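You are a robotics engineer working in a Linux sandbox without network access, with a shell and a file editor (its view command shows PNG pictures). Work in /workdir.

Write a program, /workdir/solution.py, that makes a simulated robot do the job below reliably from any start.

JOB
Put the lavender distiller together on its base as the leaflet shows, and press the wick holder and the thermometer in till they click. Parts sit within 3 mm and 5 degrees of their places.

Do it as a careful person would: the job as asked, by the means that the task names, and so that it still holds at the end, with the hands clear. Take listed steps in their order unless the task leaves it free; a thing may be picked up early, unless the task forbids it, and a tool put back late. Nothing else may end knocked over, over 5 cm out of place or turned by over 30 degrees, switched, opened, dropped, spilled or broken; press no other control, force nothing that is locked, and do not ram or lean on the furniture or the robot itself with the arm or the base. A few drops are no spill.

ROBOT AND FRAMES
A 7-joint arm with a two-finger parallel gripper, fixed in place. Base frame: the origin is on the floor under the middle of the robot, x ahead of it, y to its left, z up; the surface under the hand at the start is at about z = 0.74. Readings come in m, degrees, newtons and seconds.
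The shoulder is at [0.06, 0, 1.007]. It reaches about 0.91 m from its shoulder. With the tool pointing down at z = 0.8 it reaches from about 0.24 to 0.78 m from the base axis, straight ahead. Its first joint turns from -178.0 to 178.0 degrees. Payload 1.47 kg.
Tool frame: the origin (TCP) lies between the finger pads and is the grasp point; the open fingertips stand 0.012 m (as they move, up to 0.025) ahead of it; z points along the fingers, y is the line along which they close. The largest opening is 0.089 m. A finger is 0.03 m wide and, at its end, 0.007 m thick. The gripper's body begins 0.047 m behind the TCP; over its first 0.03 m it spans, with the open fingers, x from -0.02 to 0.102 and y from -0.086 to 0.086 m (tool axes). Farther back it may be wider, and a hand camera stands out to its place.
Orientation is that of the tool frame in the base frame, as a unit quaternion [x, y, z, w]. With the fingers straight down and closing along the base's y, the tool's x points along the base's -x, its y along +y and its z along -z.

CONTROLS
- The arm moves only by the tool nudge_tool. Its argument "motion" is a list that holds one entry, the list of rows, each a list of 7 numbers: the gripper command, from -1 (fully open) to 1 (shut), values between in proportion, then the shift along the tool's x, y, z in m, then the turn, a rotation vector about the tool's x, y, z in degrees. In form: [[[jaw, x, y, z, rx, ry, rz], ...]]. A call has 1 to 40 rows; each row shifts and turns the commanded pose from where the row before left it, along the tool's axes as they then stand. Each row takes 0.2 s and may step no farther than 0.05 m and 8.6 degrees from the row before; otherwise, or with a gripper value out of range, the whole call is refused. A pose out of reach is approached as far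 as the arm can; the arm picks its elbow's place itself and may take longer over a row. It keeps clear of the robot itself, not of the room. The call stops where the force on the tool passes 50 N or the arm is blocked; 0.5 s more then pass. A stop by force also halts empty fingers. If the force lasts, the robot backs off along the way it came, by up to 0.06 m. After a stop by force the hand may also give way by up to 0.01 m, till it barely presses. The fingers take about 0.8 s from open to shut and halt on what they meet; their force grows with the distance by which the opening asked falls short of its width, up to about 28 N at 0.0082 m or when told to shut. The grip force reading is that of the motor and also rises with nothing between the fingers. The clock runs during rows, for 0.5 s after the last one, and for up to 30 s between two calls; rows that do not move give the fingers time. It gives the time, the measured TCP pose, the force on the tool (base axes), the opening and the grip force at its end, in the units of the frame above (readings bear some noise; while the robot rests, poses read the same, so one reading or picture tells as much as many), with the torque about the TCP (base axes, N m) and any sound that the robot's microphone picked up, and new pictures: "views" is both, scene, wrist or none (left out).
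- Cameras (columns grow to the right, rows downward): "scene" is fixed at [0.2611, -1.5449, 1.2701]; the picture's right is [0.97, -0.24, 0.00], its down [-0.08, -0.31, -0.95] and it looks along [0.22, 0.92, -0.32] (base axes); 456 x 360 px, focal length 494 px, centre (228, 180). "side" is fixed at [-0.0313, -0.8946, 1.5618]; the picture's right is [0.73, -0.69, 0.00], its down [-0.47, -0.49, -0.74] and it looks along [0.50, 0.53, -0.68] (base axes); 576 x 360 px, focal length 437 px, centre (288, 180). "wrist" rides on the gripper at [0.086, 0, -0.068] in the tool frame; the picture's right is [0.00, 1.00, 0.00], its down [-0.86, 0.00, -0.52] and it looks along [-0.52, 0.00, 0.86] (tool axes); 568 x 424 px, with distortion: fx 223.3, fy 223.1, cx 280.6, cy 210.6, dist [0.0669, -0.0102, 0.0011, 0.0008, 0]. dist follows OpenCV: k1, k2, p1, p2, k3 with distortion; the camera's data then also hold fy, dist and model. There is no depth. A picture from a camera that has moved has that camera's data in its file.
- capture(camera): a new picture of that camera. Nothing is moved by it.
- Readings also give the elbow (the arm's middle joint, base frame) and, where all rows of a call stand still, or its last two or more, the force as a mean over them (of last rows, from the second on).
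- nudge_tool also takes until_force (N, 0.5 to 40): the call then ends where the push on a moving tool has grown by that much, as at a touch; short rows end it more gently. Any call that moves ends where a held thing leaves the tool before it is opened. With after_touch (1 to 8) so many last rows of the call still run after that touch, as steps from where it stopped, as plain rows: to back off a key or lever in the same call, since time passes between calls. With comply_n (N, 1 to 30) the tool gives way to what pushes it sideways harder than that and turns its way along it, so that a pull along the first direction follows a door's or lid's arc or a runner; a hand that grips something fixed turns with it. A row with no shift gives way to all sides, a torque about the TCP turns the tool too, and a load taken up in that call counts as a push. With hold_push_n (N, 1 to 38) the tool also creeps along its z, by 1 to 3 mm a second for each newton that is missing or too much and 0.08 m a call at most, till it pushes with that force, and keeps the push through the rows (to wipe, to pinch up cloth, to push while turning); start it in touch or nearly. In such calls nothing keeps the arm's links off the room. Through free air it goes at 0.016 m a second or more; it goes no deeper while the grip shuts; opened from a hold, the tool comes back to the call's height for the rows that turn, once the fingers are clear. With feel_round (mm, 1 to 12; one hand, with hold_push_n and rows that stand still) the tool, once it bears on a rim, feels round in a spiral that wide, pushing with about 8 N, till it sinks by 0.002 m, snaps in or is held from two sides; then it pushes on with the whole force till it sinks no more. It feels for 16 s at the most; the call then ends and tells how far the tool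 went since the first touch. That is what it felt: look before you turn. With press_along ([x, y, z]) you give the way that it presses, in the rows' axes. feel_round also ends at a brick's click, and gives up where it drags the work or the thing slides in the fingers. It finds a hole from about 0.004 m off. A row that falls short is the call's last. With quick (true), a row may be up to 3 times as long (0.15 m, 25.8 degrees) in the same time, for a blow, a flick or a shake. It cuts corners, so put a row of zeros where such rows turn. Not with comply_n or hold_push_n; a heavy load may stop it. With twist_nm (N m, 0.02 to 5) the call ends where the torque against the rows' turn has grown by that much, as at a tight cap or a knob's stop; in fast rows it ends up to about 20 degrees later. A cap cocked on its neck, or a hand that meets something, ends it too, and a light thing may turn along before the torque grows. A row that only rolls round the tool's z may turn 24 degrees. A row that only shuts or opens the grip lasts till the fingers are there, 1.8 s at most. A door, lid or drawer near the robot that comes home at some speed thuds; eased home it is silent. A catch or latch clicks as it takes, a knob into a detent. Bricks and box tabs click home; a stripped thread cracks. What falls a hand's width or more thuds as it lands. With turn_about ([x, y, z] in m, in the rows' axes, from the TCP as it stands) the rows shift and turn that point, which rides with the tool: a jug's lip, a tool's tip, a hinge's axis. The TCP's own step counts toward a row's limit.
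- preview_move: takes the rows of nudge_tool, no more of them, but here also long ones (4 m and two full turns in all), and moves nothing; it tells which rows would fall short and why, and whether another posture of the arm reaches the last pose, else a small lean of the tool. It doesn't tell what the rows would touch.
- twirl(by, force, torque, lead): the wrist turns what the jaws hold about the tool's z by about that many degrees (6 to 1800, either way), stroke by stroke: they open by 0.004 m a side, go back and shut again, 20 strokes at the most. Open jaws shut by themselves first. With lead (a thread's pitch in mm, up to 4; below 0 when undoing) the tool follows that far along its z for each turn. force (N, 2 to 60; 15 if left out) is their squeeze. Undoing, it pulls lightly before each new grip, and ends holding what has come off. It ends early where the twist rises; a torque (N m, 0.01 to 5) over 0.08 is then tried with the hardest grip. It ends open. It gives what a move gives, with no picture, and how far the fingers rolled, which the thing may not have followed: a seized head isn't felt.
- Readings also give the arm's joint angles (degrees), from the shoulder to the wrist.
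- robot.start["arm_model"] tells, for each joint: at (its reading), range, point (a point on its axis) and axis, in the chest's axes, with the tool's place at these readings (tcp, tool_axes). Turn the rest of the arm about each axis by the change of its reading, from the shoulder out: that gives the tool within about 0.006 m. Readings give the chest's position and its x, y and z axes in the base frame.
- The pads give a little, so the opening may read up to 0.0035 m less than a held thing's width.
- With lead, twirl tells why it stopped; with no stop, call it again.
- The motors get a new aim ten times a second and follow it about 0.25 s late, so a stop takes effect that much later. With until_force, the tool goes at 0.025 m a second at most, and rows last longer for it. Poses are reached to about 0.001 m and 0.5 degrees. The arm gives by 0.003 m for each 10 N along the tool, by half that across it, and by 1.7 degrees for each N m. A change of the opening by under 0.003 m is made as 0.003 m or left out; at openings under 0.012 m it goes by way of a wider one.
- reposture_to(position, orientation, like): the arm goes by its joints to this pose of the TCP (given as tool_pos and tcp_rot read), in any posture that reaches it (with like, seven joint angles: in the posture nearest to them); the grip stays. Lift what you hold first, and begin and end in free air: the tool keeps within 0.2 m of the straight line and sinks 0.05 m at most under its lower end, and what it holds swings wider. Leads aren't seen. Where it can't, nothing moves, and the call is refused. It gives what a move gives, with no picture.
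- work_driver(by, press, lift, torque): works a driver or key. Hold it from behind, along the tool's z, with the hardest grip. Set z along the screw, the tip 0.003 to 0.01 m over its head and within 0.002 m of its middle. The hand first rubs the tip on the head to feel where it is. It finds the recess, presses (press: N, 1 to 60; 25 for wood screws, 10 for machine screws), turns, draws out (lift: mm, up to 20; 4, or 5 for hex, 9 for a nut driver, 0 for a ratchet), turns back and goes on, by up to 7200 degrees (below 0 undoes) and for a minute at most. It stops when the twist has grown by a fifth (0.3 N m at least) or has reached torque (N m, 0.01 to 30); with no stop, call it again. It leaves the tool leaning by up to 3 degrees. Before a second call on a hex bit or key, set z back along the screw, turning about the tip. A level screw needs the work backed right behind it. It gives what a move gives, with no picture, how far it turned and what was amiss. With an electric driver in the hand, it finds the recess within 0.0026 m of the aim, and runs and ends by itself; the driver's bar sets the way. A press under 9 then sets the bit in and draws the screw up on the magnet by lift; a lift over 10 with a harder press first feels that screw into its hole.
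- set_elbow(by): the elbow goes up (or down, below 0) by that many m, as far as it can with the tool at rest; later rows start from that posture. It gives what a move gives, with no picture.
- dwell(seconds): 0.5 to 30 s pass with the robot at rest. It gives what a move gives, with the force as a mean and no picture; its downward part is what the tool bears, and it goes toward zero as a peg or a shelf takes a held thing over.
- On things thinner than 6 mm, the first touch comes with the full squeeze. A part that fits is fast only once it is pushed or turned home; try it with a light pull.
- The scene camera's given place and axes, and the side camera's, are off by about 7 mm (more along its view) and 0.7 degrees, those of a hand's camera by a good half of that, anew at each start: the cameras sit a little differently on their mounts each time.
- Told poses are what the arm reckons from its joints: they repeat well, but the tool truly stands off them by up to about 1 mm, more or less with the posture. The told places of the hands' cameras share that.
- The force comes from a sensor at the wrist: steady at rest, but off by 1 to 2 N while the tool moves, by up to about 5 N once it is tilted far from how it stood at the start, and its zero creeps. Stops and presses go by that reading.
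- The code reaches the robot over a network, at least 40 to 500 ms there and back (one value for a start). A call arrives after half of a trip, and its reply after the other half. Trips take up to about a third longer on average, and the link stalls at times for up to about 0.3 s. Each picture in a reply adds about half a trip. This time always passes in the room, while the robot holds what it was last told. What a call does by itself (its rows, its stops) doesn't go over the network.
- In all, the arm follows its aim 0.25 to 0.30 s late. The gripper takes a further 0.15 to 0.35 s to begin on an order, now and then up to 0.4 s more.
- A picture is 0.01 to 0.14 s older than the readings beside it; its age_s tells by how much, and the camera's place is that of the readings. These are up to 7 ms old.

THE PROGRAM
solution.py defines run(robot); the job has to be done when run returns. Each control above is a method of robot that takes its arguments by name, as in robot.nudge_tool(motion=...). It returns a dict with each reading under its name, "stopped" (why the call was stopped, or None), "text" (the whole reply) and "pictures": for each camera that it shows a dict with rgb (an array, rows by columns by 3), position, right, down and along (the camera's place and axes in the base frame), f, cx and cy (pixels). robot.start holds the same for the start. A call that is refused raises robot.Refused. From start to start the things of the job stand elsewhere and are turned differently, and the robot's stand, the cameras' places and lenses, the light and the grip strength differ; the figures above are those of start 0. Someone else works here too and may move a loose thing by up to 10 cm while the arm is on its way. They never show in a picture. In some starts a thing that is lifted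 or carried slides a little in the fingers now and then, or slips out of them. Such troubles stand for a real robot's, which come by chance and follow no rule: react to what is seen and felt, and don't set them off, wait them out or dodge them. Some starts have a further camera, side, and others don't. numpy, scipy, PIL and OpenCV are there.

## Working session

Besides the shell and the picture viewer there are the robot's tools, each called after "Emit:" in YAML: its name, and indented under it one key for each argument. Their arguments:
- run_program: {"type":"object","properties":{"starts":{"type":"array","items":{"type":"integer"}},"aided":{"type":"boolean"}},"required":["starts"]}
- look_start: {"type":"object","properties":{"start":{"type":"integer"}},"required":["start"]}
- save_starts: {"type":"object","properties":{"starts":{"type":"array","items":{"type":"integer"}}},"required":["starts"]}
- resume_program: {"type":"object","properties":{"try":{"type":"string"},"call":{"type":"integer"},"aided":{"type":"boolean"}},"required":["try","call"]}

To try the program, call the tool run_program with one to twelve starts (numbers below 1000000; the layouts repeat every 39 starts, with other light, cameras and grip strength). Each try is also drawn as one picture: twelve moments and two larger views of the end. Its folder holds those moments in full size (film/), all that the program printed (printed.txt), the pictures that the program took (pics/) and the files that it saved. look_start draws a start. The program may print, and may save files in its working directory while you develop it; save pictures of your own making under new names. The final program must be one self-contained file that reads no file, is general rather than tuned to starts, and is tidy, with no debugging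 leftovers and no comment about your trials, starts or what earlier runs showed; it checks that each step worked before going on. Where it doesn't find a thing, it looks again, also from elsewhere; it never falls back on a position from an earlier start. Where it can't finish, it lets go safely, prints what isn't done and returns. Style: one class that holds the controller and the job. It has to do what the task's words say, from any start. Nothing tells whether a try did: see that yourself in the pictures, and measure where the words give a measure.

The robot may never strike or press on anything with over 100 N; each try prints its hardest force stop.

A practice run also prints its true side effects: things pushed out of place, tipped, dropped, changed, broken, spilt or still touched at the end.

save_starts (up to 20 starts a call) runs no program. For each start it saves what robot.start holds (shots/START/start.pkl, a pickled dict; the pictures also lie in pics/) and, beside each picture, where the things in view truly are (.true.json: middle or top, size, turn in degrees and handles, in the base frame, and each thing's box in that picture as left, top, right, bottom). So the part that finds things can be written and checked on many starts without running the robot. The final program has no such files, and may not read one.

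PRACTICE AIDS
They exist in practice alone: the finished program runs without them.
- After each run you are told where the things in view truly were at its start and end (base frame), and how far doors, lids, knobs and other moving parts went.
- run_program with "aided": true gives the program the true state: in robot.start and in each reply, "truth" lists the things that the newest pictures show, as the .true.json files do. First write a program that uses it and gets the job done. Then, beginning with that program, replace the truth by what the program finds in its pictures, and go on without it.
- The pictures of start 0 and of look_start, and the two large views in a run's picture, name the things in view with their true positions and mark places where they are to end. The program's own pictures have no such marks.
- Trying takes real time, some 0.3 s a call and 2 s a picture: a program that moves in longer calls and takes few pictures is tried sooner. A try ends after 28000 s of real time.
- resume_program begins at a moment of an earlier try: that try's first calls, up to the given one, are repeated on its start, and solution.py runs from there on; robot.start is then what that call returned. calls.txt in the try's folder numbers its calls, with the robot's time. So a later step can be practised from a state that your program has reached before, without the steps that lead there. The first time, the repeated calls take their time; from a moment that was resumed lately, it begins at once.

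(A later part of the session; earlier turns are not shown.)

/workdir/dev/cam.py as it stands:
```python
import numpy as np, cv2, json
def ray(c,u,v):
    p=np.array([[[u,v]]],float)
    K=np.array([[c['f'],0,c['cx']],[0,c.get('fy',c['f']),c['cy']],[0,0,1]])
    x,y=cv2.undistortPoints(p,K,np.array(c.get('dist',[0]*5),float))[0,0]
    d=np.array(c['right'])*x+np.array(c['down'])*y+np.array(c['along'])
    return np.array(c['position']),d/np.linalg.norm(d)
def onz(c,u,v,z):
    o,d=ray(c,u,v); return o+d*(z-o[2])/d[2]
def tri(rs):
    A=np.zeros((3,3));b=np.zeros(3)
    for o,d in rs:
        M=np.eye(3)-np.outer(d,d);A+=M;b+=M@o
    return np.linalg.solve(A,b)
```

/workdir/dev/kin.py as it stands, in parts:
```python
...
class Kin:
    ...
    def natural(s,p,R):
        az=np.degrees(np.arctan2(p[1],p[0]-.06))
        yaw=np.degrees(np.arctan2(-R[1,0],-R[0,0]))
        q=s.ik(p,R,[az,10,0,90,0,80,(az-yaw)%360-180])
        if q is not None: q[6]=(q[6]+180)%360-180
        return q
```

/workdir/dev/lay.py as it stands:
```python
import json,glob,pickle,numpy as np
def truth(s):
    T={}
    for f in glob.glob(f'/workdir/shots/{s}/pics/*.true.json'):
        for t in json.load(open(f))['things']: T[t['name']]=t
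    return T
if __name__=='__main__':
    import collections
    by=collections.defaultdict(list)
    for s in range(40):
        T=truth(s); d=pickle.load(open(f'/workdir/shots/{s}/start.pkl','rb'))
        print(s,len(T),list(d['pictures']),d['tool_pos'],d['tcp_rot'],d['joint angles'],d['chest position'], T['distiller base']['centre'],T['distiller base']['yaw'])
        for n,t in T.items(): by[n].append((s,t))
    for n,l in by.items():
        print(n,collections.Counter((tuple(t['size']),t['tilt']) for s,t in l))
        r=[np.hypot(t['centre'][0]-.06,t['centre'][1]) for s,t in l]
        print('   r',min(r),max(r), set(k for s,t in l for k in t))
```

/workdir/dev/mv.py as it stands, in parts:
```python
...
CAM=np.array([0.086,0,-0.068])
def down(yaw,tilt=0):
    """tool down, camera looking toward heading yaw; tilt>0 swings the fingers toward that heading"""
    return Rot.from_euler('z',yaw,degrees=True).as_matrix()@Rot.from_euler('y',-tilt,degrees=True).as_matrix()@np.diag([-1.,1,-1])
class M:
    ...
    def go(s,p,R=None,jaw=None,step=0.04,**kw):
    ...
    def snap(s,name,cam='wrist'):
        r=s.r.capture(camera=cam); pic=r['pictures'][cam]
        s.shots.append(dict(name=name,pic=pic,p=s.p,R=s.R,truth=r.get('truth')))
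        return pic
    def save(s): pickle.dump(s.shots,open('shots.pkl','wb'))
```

```bash
cd /workdir; cat >> dev/mv.py <<'E'
    def repost(s,p,R):
        if not hasattr(s,'k'): s.k=Kin(s.r.start)
        p=np.array(p,float); q=s.k.natural(p,R)
        s.last=s.r.reposture_to(position=list(map(float,p)),orientation=list(map(float,Rot.from_matrix(R).as_quat())),like=list(map(float,q)))
        print('repost',np.round(q,1),s.last['joint angles'],s.last['time'],np.round(s.p-p,4),s.last['stopped'])
E
cat > dev/e1.py <<'E'
def run(robot):
    m=M(robot)
    m.repost([0.5,-0.4,1.08],down(0,20))
    B=np.array([0.715,0,0.745]);U=np.array([0.155,0,0.255])
    R=down(0,25)
    ax=R@np.array([-0.52,0,0.86])
    c=B+U*.5+[0,-.555,0]-ax*.27
    m.go(c-R@CAM,R); m.snap('all')
    for v,t,d in ((.72,35,.17),(.45,30,.16),(.18,25,.17)):
        R=down(-10,t); ax=R@np.array([-0.52,0,0.86])
        for y in (-.41,-.505,-.60,-.70)[::(1 if v!=.45 else -1)]:
            c=B+U*(v+.06)+[0,y,0]-ax*d
            m.go(c-R@CAM,R); m.snap(f'{v}_{y}')
    m.save()
E
cat dev/kin.py dev/mv.py dev/e1.py > solution.py
cd dev; python3 -c "
from kin import *; from mv import *
from lay import *
import pickle
for s in range(39):
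    T=truth(s); b=T['distiller base']; y=np.radians(b['yaw']); u=np.array([np.cos(y),np.sin(y)]); c=np.array(b['centre'][:2])-[.06,0]
    far=[(n[:10],round(float(np.hypot(t['centre'][0]-.06,t['centre'][1])),2)) for n,t in T.items() if np.hypot(t['centre'][0]-.06,t['centre'][1])>.72]
    print(s,'pot %.3f cool %.3f'%(np.linalg.norm(c-u*.07),np.linalg.norm(c+u*.08)), 'rel yaw %d'%((b['yaw']-np.degrees(np.arctan2(c[1],c[0]))+180)%360-180),far,[(n,t['tilt']) for n,t in T.items() if t['tilt'] and n!='wick holder'])
"
```

```text
0 pot 0.483 cool 0.633 rel yaw -5 [('bucket lid', 0.8)] []
1 pot 0.582 cool 0.732 rel yaw -3 [('cooler sta', 0.75), ('sieve plat', 0.79)] [('copper worm', 90)]
2 pot 0.454 cool 0.465 rel yaw -86 [('copper pot', 0.75), ('onion helm', 0.72)] []
3 pot 0.590 cool 0.606 rel yaw 84 [('cooler sta', 0.73), ('onion helm', 0.73)] []
4 pot 0.536 cool 0.552 rel yaw -84 [('copper pot', 0.72)] []
5 pot 0.582 cool 0.632 rel yaw -71 [('oil flask', 0.76), ('cooler sta', 0.74), ('sieve plat', 0.72), ('lavender b', 0.75)] []
6 pot 0.522 cool 0.548 rel yaw -80 [('onion helm', 0.75), ('bucket lid', 0.81)] []
7 pot 0.658 cool 0.807 rel yaw -6 [('distiller ', 0.73), ('oil flask', 0.75), ('bucket lid', 0.72)] []
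8 pot 0.541 cool 0.579 rel yaw -75 [('cooler sta', 0.77)] []
9 pot 0.619 cool 0.625 rel yaw -88 [('cooler sta', 0.74), ('bucket lid', 0.75)] []
10 pot 0.741 cool 0.604 rel yaw 155 [('lavender b', 0.82)] []
11 pot 0.642 cool 0.648 rel yaw -88 [('cooler sta', 0.78), ('cooling bu', 0.82), ('bucket lid', 0.78)] []
12 pot 0.613 cool 0.763 rel yaw 2 [('oil flask', 0.83), ('cooler sta', 0.73), ('onion helm', 0.79)] []
13 pot 0.552 cool 0.552 rel yaw 90 [('bucket lid', 0.81)] []
14 pot 0.452 cool 0.511 rel yaw -66 [] []
15 pot 0.714 cool 0.564 rel yaw -176 [] []
16 pot 0.462 cool 0.501 rel yaw -75 [] []
17 pot 0.591 cool 0.733 rel yaw 18 [('cooler sta', 0.79)] []
18 pot 0.606 cool 0.538 rel yaw 117 [('copper pot', 0.73), ('onion helm', 0.75)] []
19 pot 0.623 cool 0.772 rel yaw 6 [('sieve plat', 0.73), ('bucket lid', 0.78)] []
20 pot 0.443 cool 0.593 rel yaw 1 [] []
21 pot 0.691 cool 0.541 rel yaw 179 [('oil flask', 0.82), ('bucket lid', 0.77)] []
22 pot 0.538 cool 0.683 rel yaw 13 [] [('copper worm', 90)]
23 pot 0.531 cool 0.679 rel yaw 7 [] []
24 pot 0.557 cool 0.617 rel yaw -66 [('copper pot', 0.79), ('onion helm', 0.73), ('bucket lid', 0.77)] []
25 pot 0.478 cool 0.483 rel yaw -88 [] []
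26 pot 0.765 cool 0.620 rel yaw -165 [('oil flask', 0.75)] []
27 pot 0.520 cool 0.531 rel yaw -86 [('small funn', 0.74)] []
28 pot 0.666 cool 0.529 rel yaw -156 [('oil flask', 0.72), ('bucket lid', 0.8)] []
29 pot 0.558 cool 0.707 rel yaw -4 [('copper pot', 0.74), ('bucket lid', 0.79)] []
30 pot 0.493 cool 0.642 rel yaw 3 [] []
31 pot 0.535 cool 0.508 rel yaw -100 [] []
32 pot 0.492 cool 0.636 rel yaw 16 [('cooler sta', 0.76), ('bucket lid', 0.77)] []
33 pot 0.637 cool 0.488 rel yaw -173 [('bucket lid', 0.73)] []
34 pot 0.472 cool 0.515 rel yaw -73 [] []
35 pot 0.555 cool 0.597 rel yaw -73 [('cooler sta', 0.8), ('bucket lid', 0.72)] [('copper worm', 90)]
36 pot 0.594 cool 0.743 rel yaw -8 [('copper col', 0.75), ('onion helm', 0.76)] []
37 pot 0.525 cool 0.581 rel yaw -68 [('bucket lid', 0.73)] []
38 pot 0.598 cool 0.620 rel yaw -82 [('onion helm', 0.77)] [('small funnel', 63)]
```

Emit:
run_program:
  starts: [0]

```text
start 0: the program ran to its end; ended at 17 s after 27 calls; force stops 0; side effects: none; picture: runs/005_start0/film.png
truly, at the start (base frame, m): distiller base middle [0.602, -0.109, 0.776], turned -17.0 degrees; spirit burner middle [0.337, 0.248, 0.754], turned -68.0 degrees; oil flask middle [0.331, -0.34, 0.768], turned -69.0 degrees; small funnel middle [0.327, 0.143, 0.755], turned -128.0 degrees; cooler stand middle [0.624, -0.362, 0.791], turned 16.0 degrees; copper pot middle [0.644, 0.1, 0.782], turned -69.0 degrees; sieve plate middle [0.424, 0.272, 0.75], turned -175.0 degrees; copper column middle [0.433, 0.061, 0.776], turned -59.0 degrees; lavender basket middle [0.333, 0.022, 0.768], turned 11.0 degrees; onion helmet middle [0.501, 0.168, 0.775], turned 94.0 degrees; cooling bucket middle [0.546, -0.495, 0.779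], turned 172.0 degrees; copper worm middle [0.285, -0.116, 0.797], turned 123.0 degrees; bucket lid middle [0.505, -0.664, 0.751], turned -134.0 degrees; swan neck middle [0.345, -0.515, 0.8], turned -90.0 degrees; wick holder middle [0.471, -0.332, 0.749], turned 73.0 degrees; thermometer middle [0.38, -0.24, 0.776], turned -90.0 degrees
truly, at the end (base frame, m): distiller base middle [0.602, -0.109, 0.776], turned -17.0 degrees; spirit burner middle [0.337, 0.248, 0.754], turned -68.0 degrees; oil flask middle [0.331, -0.34, 0.768], turned -69.0 degrees; small funnel middle [0.327, 0.143, 0.755], turned -128.0 degrees; cooler stand middle [0.624, -0.362, 0.791], turned 16.0 degrees; copper pot middle [0.644, 0.1, 0.782], turned -69.0 degrees; sieve plate middle [0.424, 0.272, 0.75], turned -175.0 degrees; copper column middle [0.433, 0.061, 0.776], turned -59.0 degrees; lavender basket middle [0.333, 0.022, 0.768], turned 11.0 degrees; onion helmet middle [0.501, 0.168, 0.775], turned 94.0 degrees; cooling bucket middle [0.546, -0.495, 0.779], turned 172.0 degrees; copper worm middle [0.285, -0.116, 0.797], turned 123.0 degrees; bucket lid middle [0.505, -0.664, 0.751], turned -134.0 degrees; swan neck middle [0.345, -0.515, 0.8], turned -90.0 degrees; wick holder middle [0.471, -0.332, 0.749], turned 73.0 degrees; thermometer middle [0.38, -0.24, 0.776], turned -90.0 degrees
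repost [-47.4  11.6   0.   89.1  16.   66.3 127.7] [-48.6, 11.6, 1.4, 89.2, 15.5, 66.1, 128.1] 2.0 [ 0.0007 -0.0001 -0.0009] None
go [ 0.6738 -0.555   0.9983] err 0.0793 1.69 None [0.4, 0.6, 1.7] 0.0888 [-47.9, 61.3, 2.7, 20.1, 14.7, 82.6, 133.1]
go [ 0.7898 -0.4019  1.0066] err 0.0349 2.34 None [-0.1, 1.0, 2.4] 0.0888 [-37.6, 61.6, 12.7, 28.5, 3.2, 60.2, 153.0]
go [ 0.7898 -0.4969  1.0066] err 0.0836 2.29 None [0.7, 1.2, 2.0] 0.0888 [-36.8, 65.6, 12.5, 21.1, 3.0, 63.3, 153.1]
go [ 0.7898 -0.5919  1.0066] err 0.1744 2.19 None [0.5, 1.1, 2.3] 0.0888 [-37.0, 65.4, 12.5, 21.6, 3.0, 63.0, 153.0]
go [ 0.7898 -0.6919  1.0066] err 0.2714 2.11 None [0.5, 1.1, 2.8] 0.0888 [-37.1, 65.4, 12.6, 21.6, 3.0, 62.9, 152.8]
go [ 0.7622 -0.6944  0.9367] err 0.2807 3.91 None [0.7, 1.1, 2.6] 0.0888 [-37.2, 65.5, 12.7, 21.7, 3.0, 62.8, 152.7]
go [ 0.7622 -0.5944  0.9367] err 0.1831 3.91 None [0.4, 1.2, 2.7] 0.0888 [-37.5, 65.3, 12.7, 22.4, 3.0, 62.3, 152.5]
go [ 0.7622 -0.4994  0.9367] err 0.0997 3.87 None [0.5, 1.3, 2.7] 0.0888 [-37.7, 65.3, 12.8, 22.6, 3.1, 62.0, 152.3]
go [ 0.7622 -0.4044  0.9367] err 0.0004 0.30 None [0.2, 1.5, 2.2] 0.0888 [-37.6, 58.5, 12.5, 45.0, 0.9, 49.2, 156.0]
go [ 0.7175 -0.4039  0.8761] err 0.0006 0.16 None [0.3, 1.0, 2.2] 0.0888 [-40.6, 52.3, 11.6, 63.3, 1.9, 42.3, 153.7]
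go [ 0.7175 -0.4989  0.8761] err 0.0285 0.25 None [0.5, 0.6, 1.9] 0.0888 [-40.7, 75.2, 11.6, 21.4, 1.1, 62.0, 149.8]
go [ 0.7175 -0.5939  0.8761] err 0.1226 0.16 None [0.7, 0.8, 1.9] 0.0888 [-40.9, 74.6, 11.6, 22.3, 1.2, 61.6, 149.8]
go [ 0.7175 -0.6939  0.8761] err 0.2214 0.16 None [0.2, 0.9, 1.9] 0.0888 [-41.0, 74.5, 11.6, 22.6, 1.2, 61.4, 149.7]
```

```bash
cd /workdir; ls runs/005_start0 runs/005_start0/pics; cat runs/005_start0/calls.txt | head; python3 -c "
import cv2,pickle,numpy as np
S=pickle.load(open('runs/005_start0/shots.pkl','rb'))
for i in (0,1,8,10):
    im=S[i]['pic']['rgb'][::-1,::-1,::-1]
    cv2.imwrite(f'pics/l{i}.png',cv2.resize(im,None,fx=2.5,fy=2.5,interpolation=cv2.INTER_CUBIC))
"
```

```text
runs/005_start0:
calls.txt
film
film.png
pics
printed.txt
shots.pkl
solution.py

runs/005_start0/pics:
000_scene.json
000_scene.png
000_side.json
000_side.png
000_wrist.json
000_wrist.png
003_wrist.json
003_wrist.png
006_wrist.json
006_wrist.png
008_wrist.json
008_wrist.png
010_wrist.json
010_wrist.png
012_wrist.json
012_wrist.png
014_wrist.json
014_wrist.png
016_wrist.json
016_wrist.png
019_wrist.json
019_wrist.png
021_wrist.json
021_wrist.png
023_wrist.json
023_wrist.png
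025_wrist.json
025_wrist.png
027_wrist.json
027_wrist.png
030_wrist.json
030_wrist.png
1 2.0 s reposture_to
2 3.8 s nudge_tool
3 3.8 s capture
4 5.7 s nudge_tool
5 5.8 s capture
6 6.6 s nudge_tool
7 6.7 s capture
8 7.5 s nudge_tool
9 7.6 s capture
10 8.4 s nudge_tool
```

View /workdir/pics/l0.png

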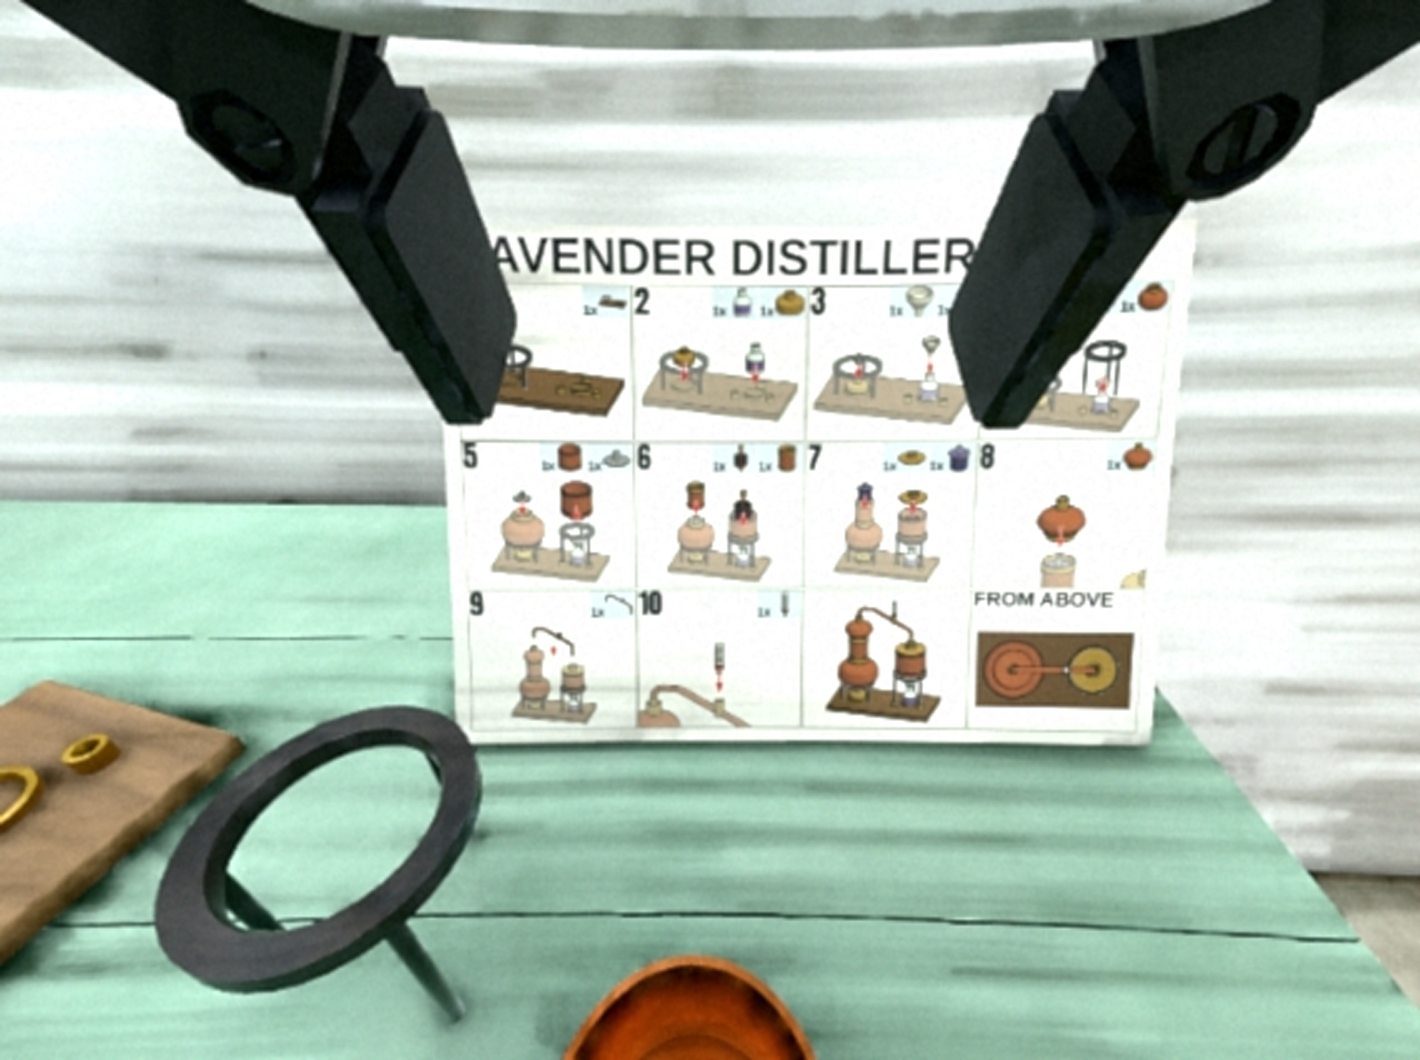

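View /workdir/pics/l8.png

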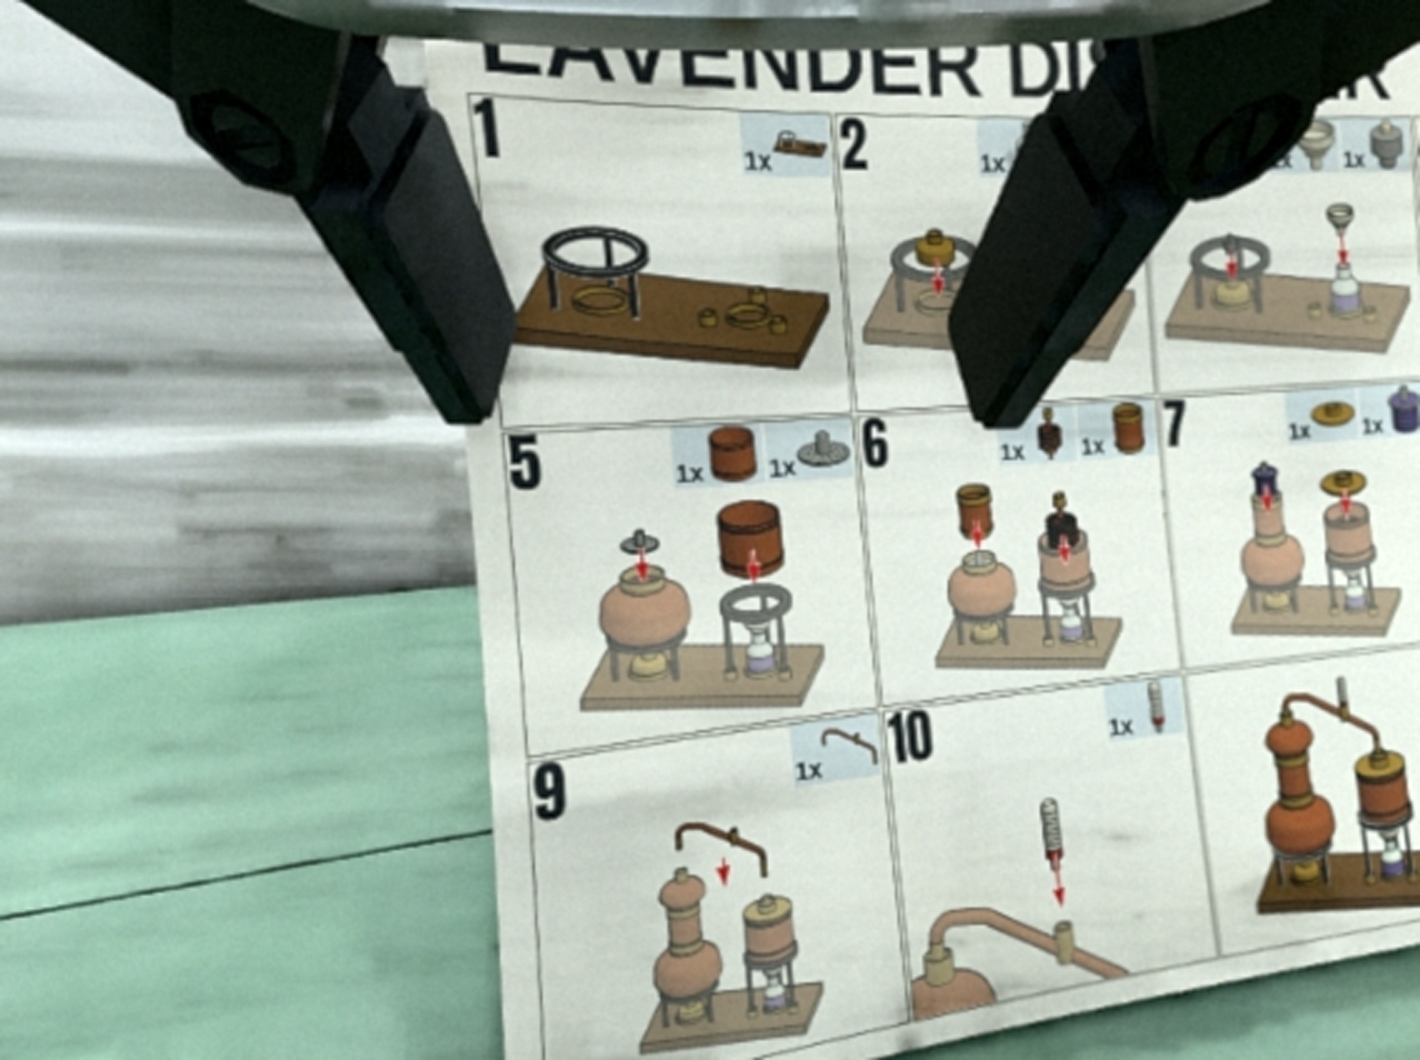

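```bash
cd /workdir
python3 -c "
import cv2,numpy as np
ims=[cv2.resize(cv2.imread(f'shots/{s}/pics/000_wrist.png'),None,fx=.6,fy=.6,interpolation=cv2.INTER_AREA) for s in range(2,27)]
cv2.imwrite('pics/sheet.png',np.vstack([np.hstack(ims[i*5:i*5+5]) for i in range(5)]))
"
```

```text
(no output)
```

View /workdir/pics/sheet.png

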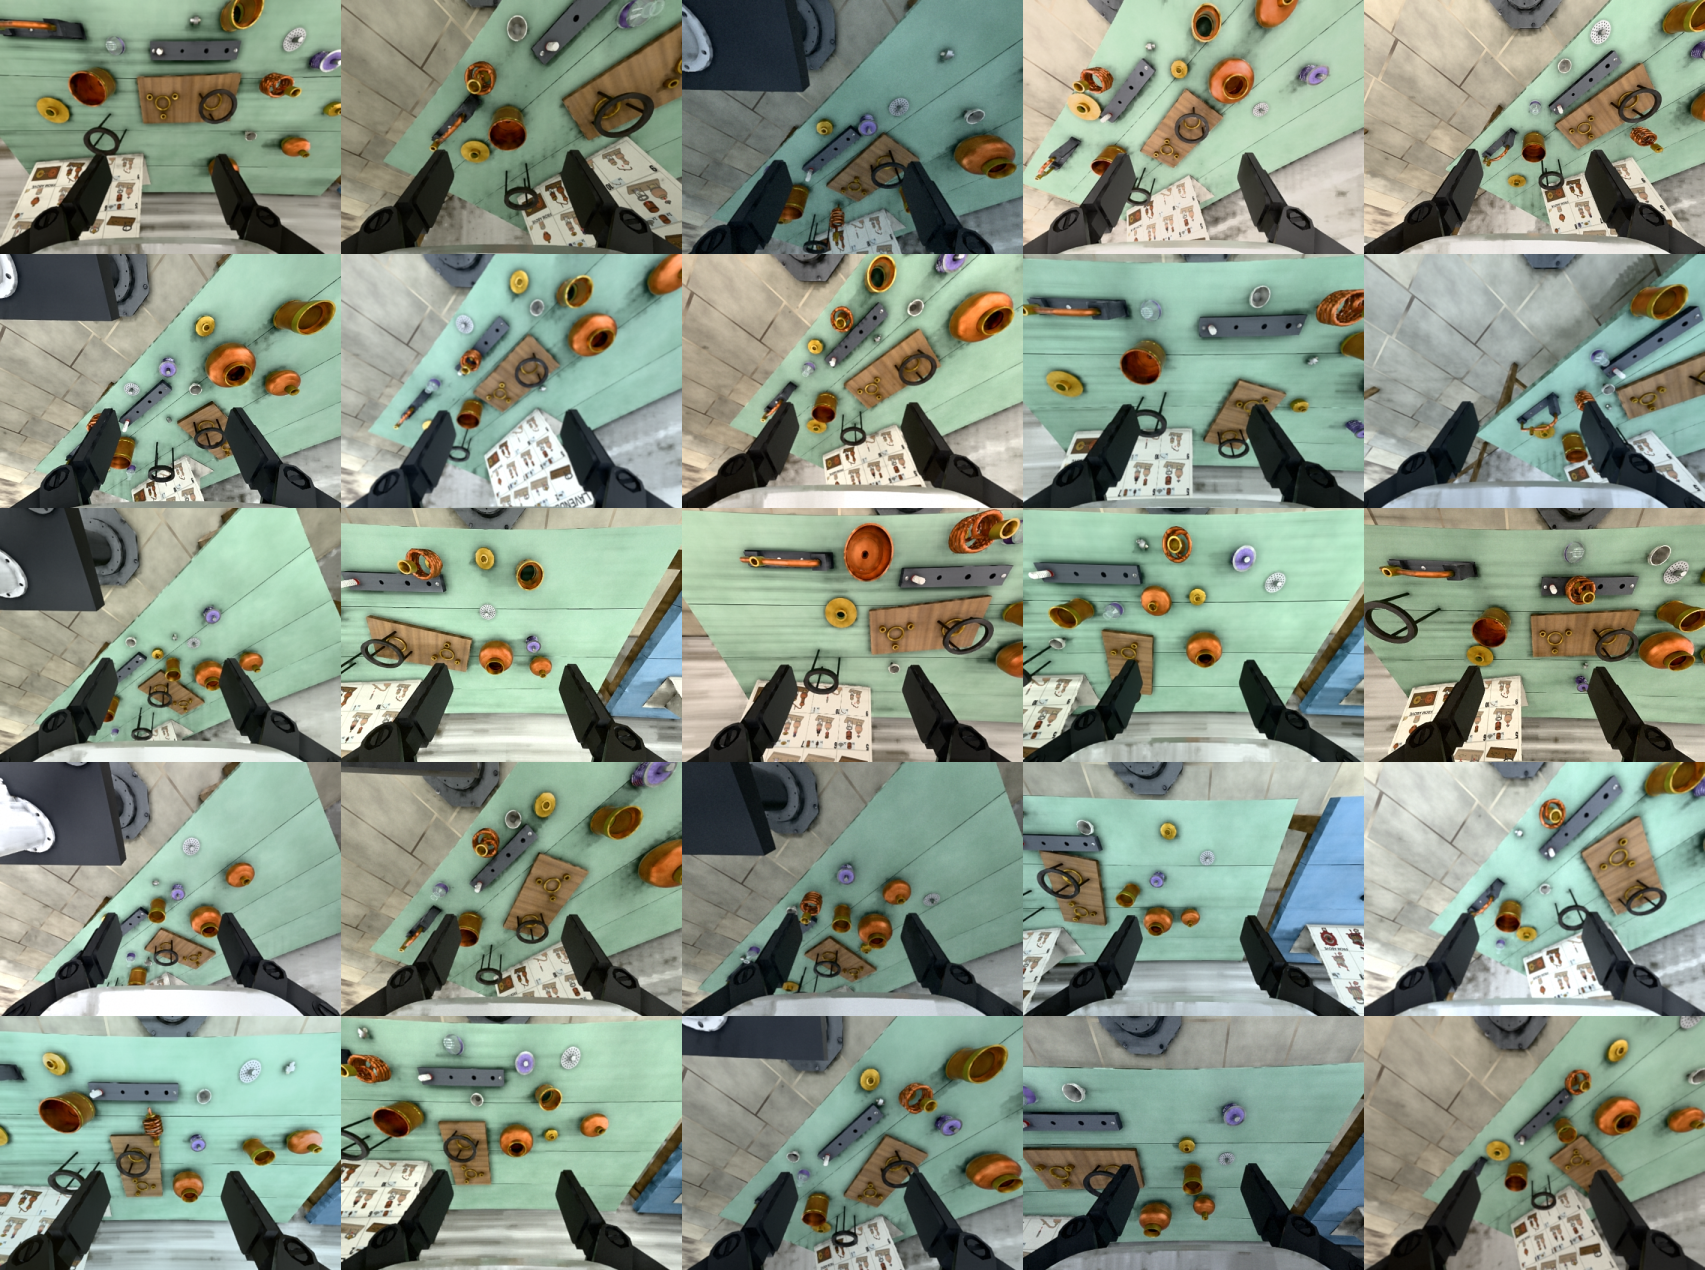

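```bash
cd /workdir; cat >> dev/mv.py <<'E'
    def view(s,name,c,look,dist,heads=(0,),safe=1.0,aim=8):
        """camera looks at c from `look` degrees off vertical"""
        if not hasattr(s,'k'): s.k=Kin(s.r.start)
        c=np.array(c,float); az=np.degrees(np.arctan2(c[1],c[0]-.06))
        for h in heads:
            hd=az+h
            d=np.array([np.sin(np.radians(look))*np.cos(np.radians(hd)),np.sin(np.radians(look))*np.sin(np.radians(hd)),-np.cos(np.radians(look))])
            R=down(hd,look-31+aim); p=c-d*dist-R@CAM
            q=s.k.natural(p,R); up=np.r_[p[:2],max(safe,p[2])]; q2=s.k.natural(up,R)
            if all(x is not None and (x>s.k.lim[:,0]+3).all() and (x<s.k.lim[:,1]-3).all() for x in (q,q2)):
                try:
                    s.go(np.r_[s.p[:2],max(s.p[2],safe)]); s.repost(up,R)
                except s.r.Refused as e: print(e); continue
                s.go(p,R); s.snap(name); return
        print('no view',name)
E
cat > dev/e1.py <<'E'
def run(robot):
    m=M(robot)
    T={t['name']:t for t in robot.start['truth']}
    for n,t in T.items():
        c=t['centre']; h=t['foot_top_z'][1]-c[2]
        m.view(n+'_top',c,3,.125+h,(180,140,-140,90,-90,30,-30))
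        m.view(n+'_45',c,42,.15+h,(90,-90,140,-140,30,-30))
        m.view(n+'_70',c,66,.17+h,(25,-25,60,-60,90,-90,130,-130,180))
    m.save()
E
cat dev/kin.py dev/mv.py dev/e1.py > solution.py
```

```text
(no output)
```

Emit:
run_program:
  starts: [0]
  aided: true

```text
start 0: the program ran to its end; ended at 268 s after 194 calls; force stops 0; side effects: none; picture: runs/006_start0/film.png
truly, at the start (base frame, m): distiller base middle [0.602, -0.109, 0.776], turned -17.0 degrees; spirit burner middle [0.337, 0.248, 0.754], turned -68.0 degrees; oil flask middle [0.331, -0.34, 0.768], turned -69.0 degrees; small funnel middle [0.327, 0.143, 0.755], turned -128.0 degrees; cooler stand middle [0.624, -0.362, 0.791], turned 16.0 degrees; copper pot middle [0.644, 0.1, 0.782], turned -69.0 degrees; sieve plate middle [0.424, 0.272, 0.75], turned -175.0 degrees; copper column middle [0.433, 0.061, 0.776], turned -59.0 degrees; lavender basket middle [0.333, 0.022, 0.768], turned 11.0 degrees; onion helmet middle [0.501, 0.168, 0.775], turned 94.0 degrees; cooling bucket middle [0.546, -0.495, 0.779], turned 172.0 degrees; copper worm middle [0.285, -0.116, 0.797], turned 123.0 degrees; bucket lid middle [0.505, -0.664, 0.751], turned -134.0 degrees; swan neck middle [0.345, -0.515, 0.8], turned -90.0 degrees; wick holder middle [0.471, -0.332, 0.749], turned 73.0 degrees; thermometer middle [0.38, -0.24, 0.776], turned -90.0 degrees
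truly, at the end (base frame, m): distiller base middle [0.602, -0.109, 0.776], turned -17.0 degrees; spirit burner middle [0.337, 0.248, 0.754], turned -68.0 degrees; oil flask middle [0.331, -0.34, 0.768], turned -69.0 degrees; small funnel middle [0.327, 0.143, 0.755], turned -128.0 degrees; cooler stand middle [0.624, -0.362, 0.791], turned 16.0 degrees; copper pot middle [0.741, 0.092, 0.783], turned -71.0 degrees; sieve plate middle [0.424, 0.272, 0.75], turned -175.0 degrees; copper column middle [0.433, 0.061, 0.776], turned -59.0 degrees; lavender basket middle [0.333, 0.022, 0.768], turned 11.0 degrees; onion helmet middle [0.501, 0.168, 0.775], turned 94.0 degrees; cooling bucket middle [0.546, -0.495, 0.779], turned 172.0 degrees; copper worm middle [0.285, -0.116, 0.797], turned 123.0 degrees; bucket lid middle [0.505, -0.664, 0.751], turned -134.0 degrees; swan neck middle [0.345, -0.515, 0.8], turned -90.0 degrees; wick holder middle [0.471, -0.332, 0.749], turned 73.0 degrees; thermometer middle [0.38, -0.24, 0.776], turned -90.0 degrees
 [ 0.2679 -0.4589  0.9   ] err 0.0011 0.17 None [0.2, 2.6, 2.3] 0.0888 [-59.7, -0.3, -8.1, 138.8, 82.0, 21.4, 74.2]
go [ 0.2681 -0.46    1.    ] err 0.0013 0.14 None [0.1, 2.2, 2.3] 0.0888 [-67.6, -12.6, -2.4, 138.0, 53.9, 27.7, 102.9]
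repost [-38.9 -13.1   0.  132.1   0.   41.   -0. ] [-40.9, -13.2, 2.0, 132.3, 0.4, 40.7, -0.3] 235.0 [0.0006 0.0006 0.0003] None
go [ 0.4317 -0.3002  0.7895] err 0.0014 0.25 None [0.2, 0.9, 0.3] 0.0888 [-40.2, 13.0, 0.9, 144.2, -1.5, 2.9, 1.2]
go [ 0.4304 -0.3001  1.    ] err 0.0012 0.16 None [0.4, 1.3, 1.2] 0.0888 [-39.7, -13.3, 0.7, 132.1, 0.4, 41.1, -0.2]
repost [-47.1  11.7   0.   98.2  19.6  73.8  75.7] [-43.8, 11.8, -3.6, 98.0, 20.2, 74.1, 75.2] 240.9 [ 0.0004  0.0001 -0.0001] None
go [ 0.4692 -0.3343  0.8309] err 0.0006 0.27 None [0.2, -0.5, -0.4] 0.0888 [-46.0, 22.8, 0.2, 111.5, 24.9, 50.8, 66.5]
go [ 0.4691 -0.3341  1.    ] err 0.0009 0.11 None [0.8, -0.2, -0.3] 0.0888 [-44.9, 11.5, -2.4, 98.6, 20.3, 73.6, 75.3]
repost [-45.7 -17.8   0.  143.1  53.9  26.4 104.8] [-43.5, -17.9, -2.0, 143.4, 53.7, 25.7, 104.8] 246.0 [-0.0002  0.0003 -0.0007] None
go [ 0.4183 -0.3189  0.8307] err 0.0006 0.16 None [0.8, 1.9, 2.5] 0.0888 [-35.8, 6.8, -7.8, 140.7, 107.2, 21.3, 49.6]
go [ 0.4184 -0.3195  1.    ] err 0.0005 0.11 None [0.5, 2.0, 2.3] 0.0888 [-44.0, -17.7, -1.6, 143.0, 52.6, 26.0, 105.7]
repost [-36.9 -40.8   0.  152.9   0.   47.9  -0. ] [-35.6, -40.9, -0.9, 153.0, -1.2, 47.8, 1.0] 252.3 [0.0005 0.0005 0.0001] None
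go [ 0.3403 -0.2102  0.8335] err 0.0005 0.11 None [0.0, 1.5, 0.4] 0.0888 [-35.7, -17.6, -1.7, 168.8, -2.2, 8.9, 1.6]
go [ 0.34   -0.2101  1.    ] err 0.0007 0.23 None [0.1, 1.3, 0.5] 0.0888 [-36.2, -41.0, -0.7, 153.0, -0.6, 48.0, 0.5]
repost [-49.1 -12.    0.  125.1  19.5  72.1  70.9] [-47.9, -11.9, -1.2, 125.1, 19.4, 72.0, 71.2] 258.0 [-0.0001 -0.0002 -0.0002] None
go [ 0.3714 -0.2515  0.8705] err 0.0002 0.30 None [0.6, -0.5, -0.5] 0.0888 [-46.0, -2.4, -1.4, 137.3, 24.0, 51.1, 63.3]
go [ 0.3713 -0.2513  1.    ] err 0.0007 0.23 None [0.4, -0.1, -0.6] 0.0888 [-46.1, -12.3, -2.6, 125.3, 18.7, 71.6, 71.5]
it found no way there; nothing moved
go [ 0.3718 -0.2516  1.0003] err 0.0003 0.11 None [0.1, -0.3, -0.5] 0.0888 [-46.1, -12.1, -2.6, 125.2, 18.8, 71.7, 71.4]
repost [ -19.1  -52.8    0.   165.9  -44.2   41.6 -109.9] [-20.1, -52.8, 0.9, 166.0, -43.2, 41.1, -110.6] 266.1 [0.0003 0.0003 0.0002] None
go [ 0.3471 -0.1785  0.8646] err 0.0009 0.11 None [-0.2, 2.4, 1.8] 0.0888 [-49.7, -30.2, 20.9, 170.6, -85.2, 12.1, -64.9]
```

```bash
cd /workdir; cat >> dev/cam.py <<'E'
def proj(c,P):
    P=np.asarray(P,float)-c['position']
    z=P@c['along']; x=P@c['right']/z; y=P@c['down']/z
    k1,k2,p1,p2,k3=c.get('dist',[0]*5); r=x*x+y*y; g=1+r*(k1+r*(k2+r*k3))
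    return np.stack([c['f']*(x*g+2*p1*x*y+p2*(r+2*x*x))+c['cx'],c.get('fy',c['f'])*(y*g+p1*(r+2*y*y)+2*p2*x*y)+c['cy']],-1)
def crop(c,ctr,half,n=420,interp=cv2.INTER_CUBIC):
    """upright virtual view on the plane through ctr normal to the line of sight"""
    ctr=np.array(ctr,float); d=ctr-c['position']; d/=np.linalg.norm(d)
    r=np.cross(d,[0,0,1]); r/=np.linalg.norm(r); u=np.cross(d,r)
    g=np.linspace(-half,half,n); P=ctr+g[None,:,None]*r+g[:,None,None]*u
    m=proj(c,P).astype('f4')
    return cv2.remap(np.ascontiguousarray(c['rgb'][...,::-1]),m[...,0],m[...,1],interp)
E
cd dev; cat > v1.py <<'E'
from cam import *; import pickle
S=pickle.load(open('../runs/006_start0/shots.pkl','rb'))
ims=[]
for s in S:
    n=s['name'].rsplit('_',1)[0]
    t=[t for t in s['truth'] if t['name']==n][0]
    im=crop(s['pic'],t['centre'],max(t['size'])*.62+.006,300)
    cv2.putText(im,s['name'],(2,12),0,.45,(0,0,255)); ims.append(im)
print(len(ims))
while len(ims)%24: ims.append(ims[0]*0)
for k in range(len(ims)//24):
    cv2.imwrite(f'../pics/c{k}.png',np.vstack([np.hstack(ims[k*24+i*6:k*24+i*6+6]) for i in range(4)]))
E
python3 v1.py
```

```text
47
```

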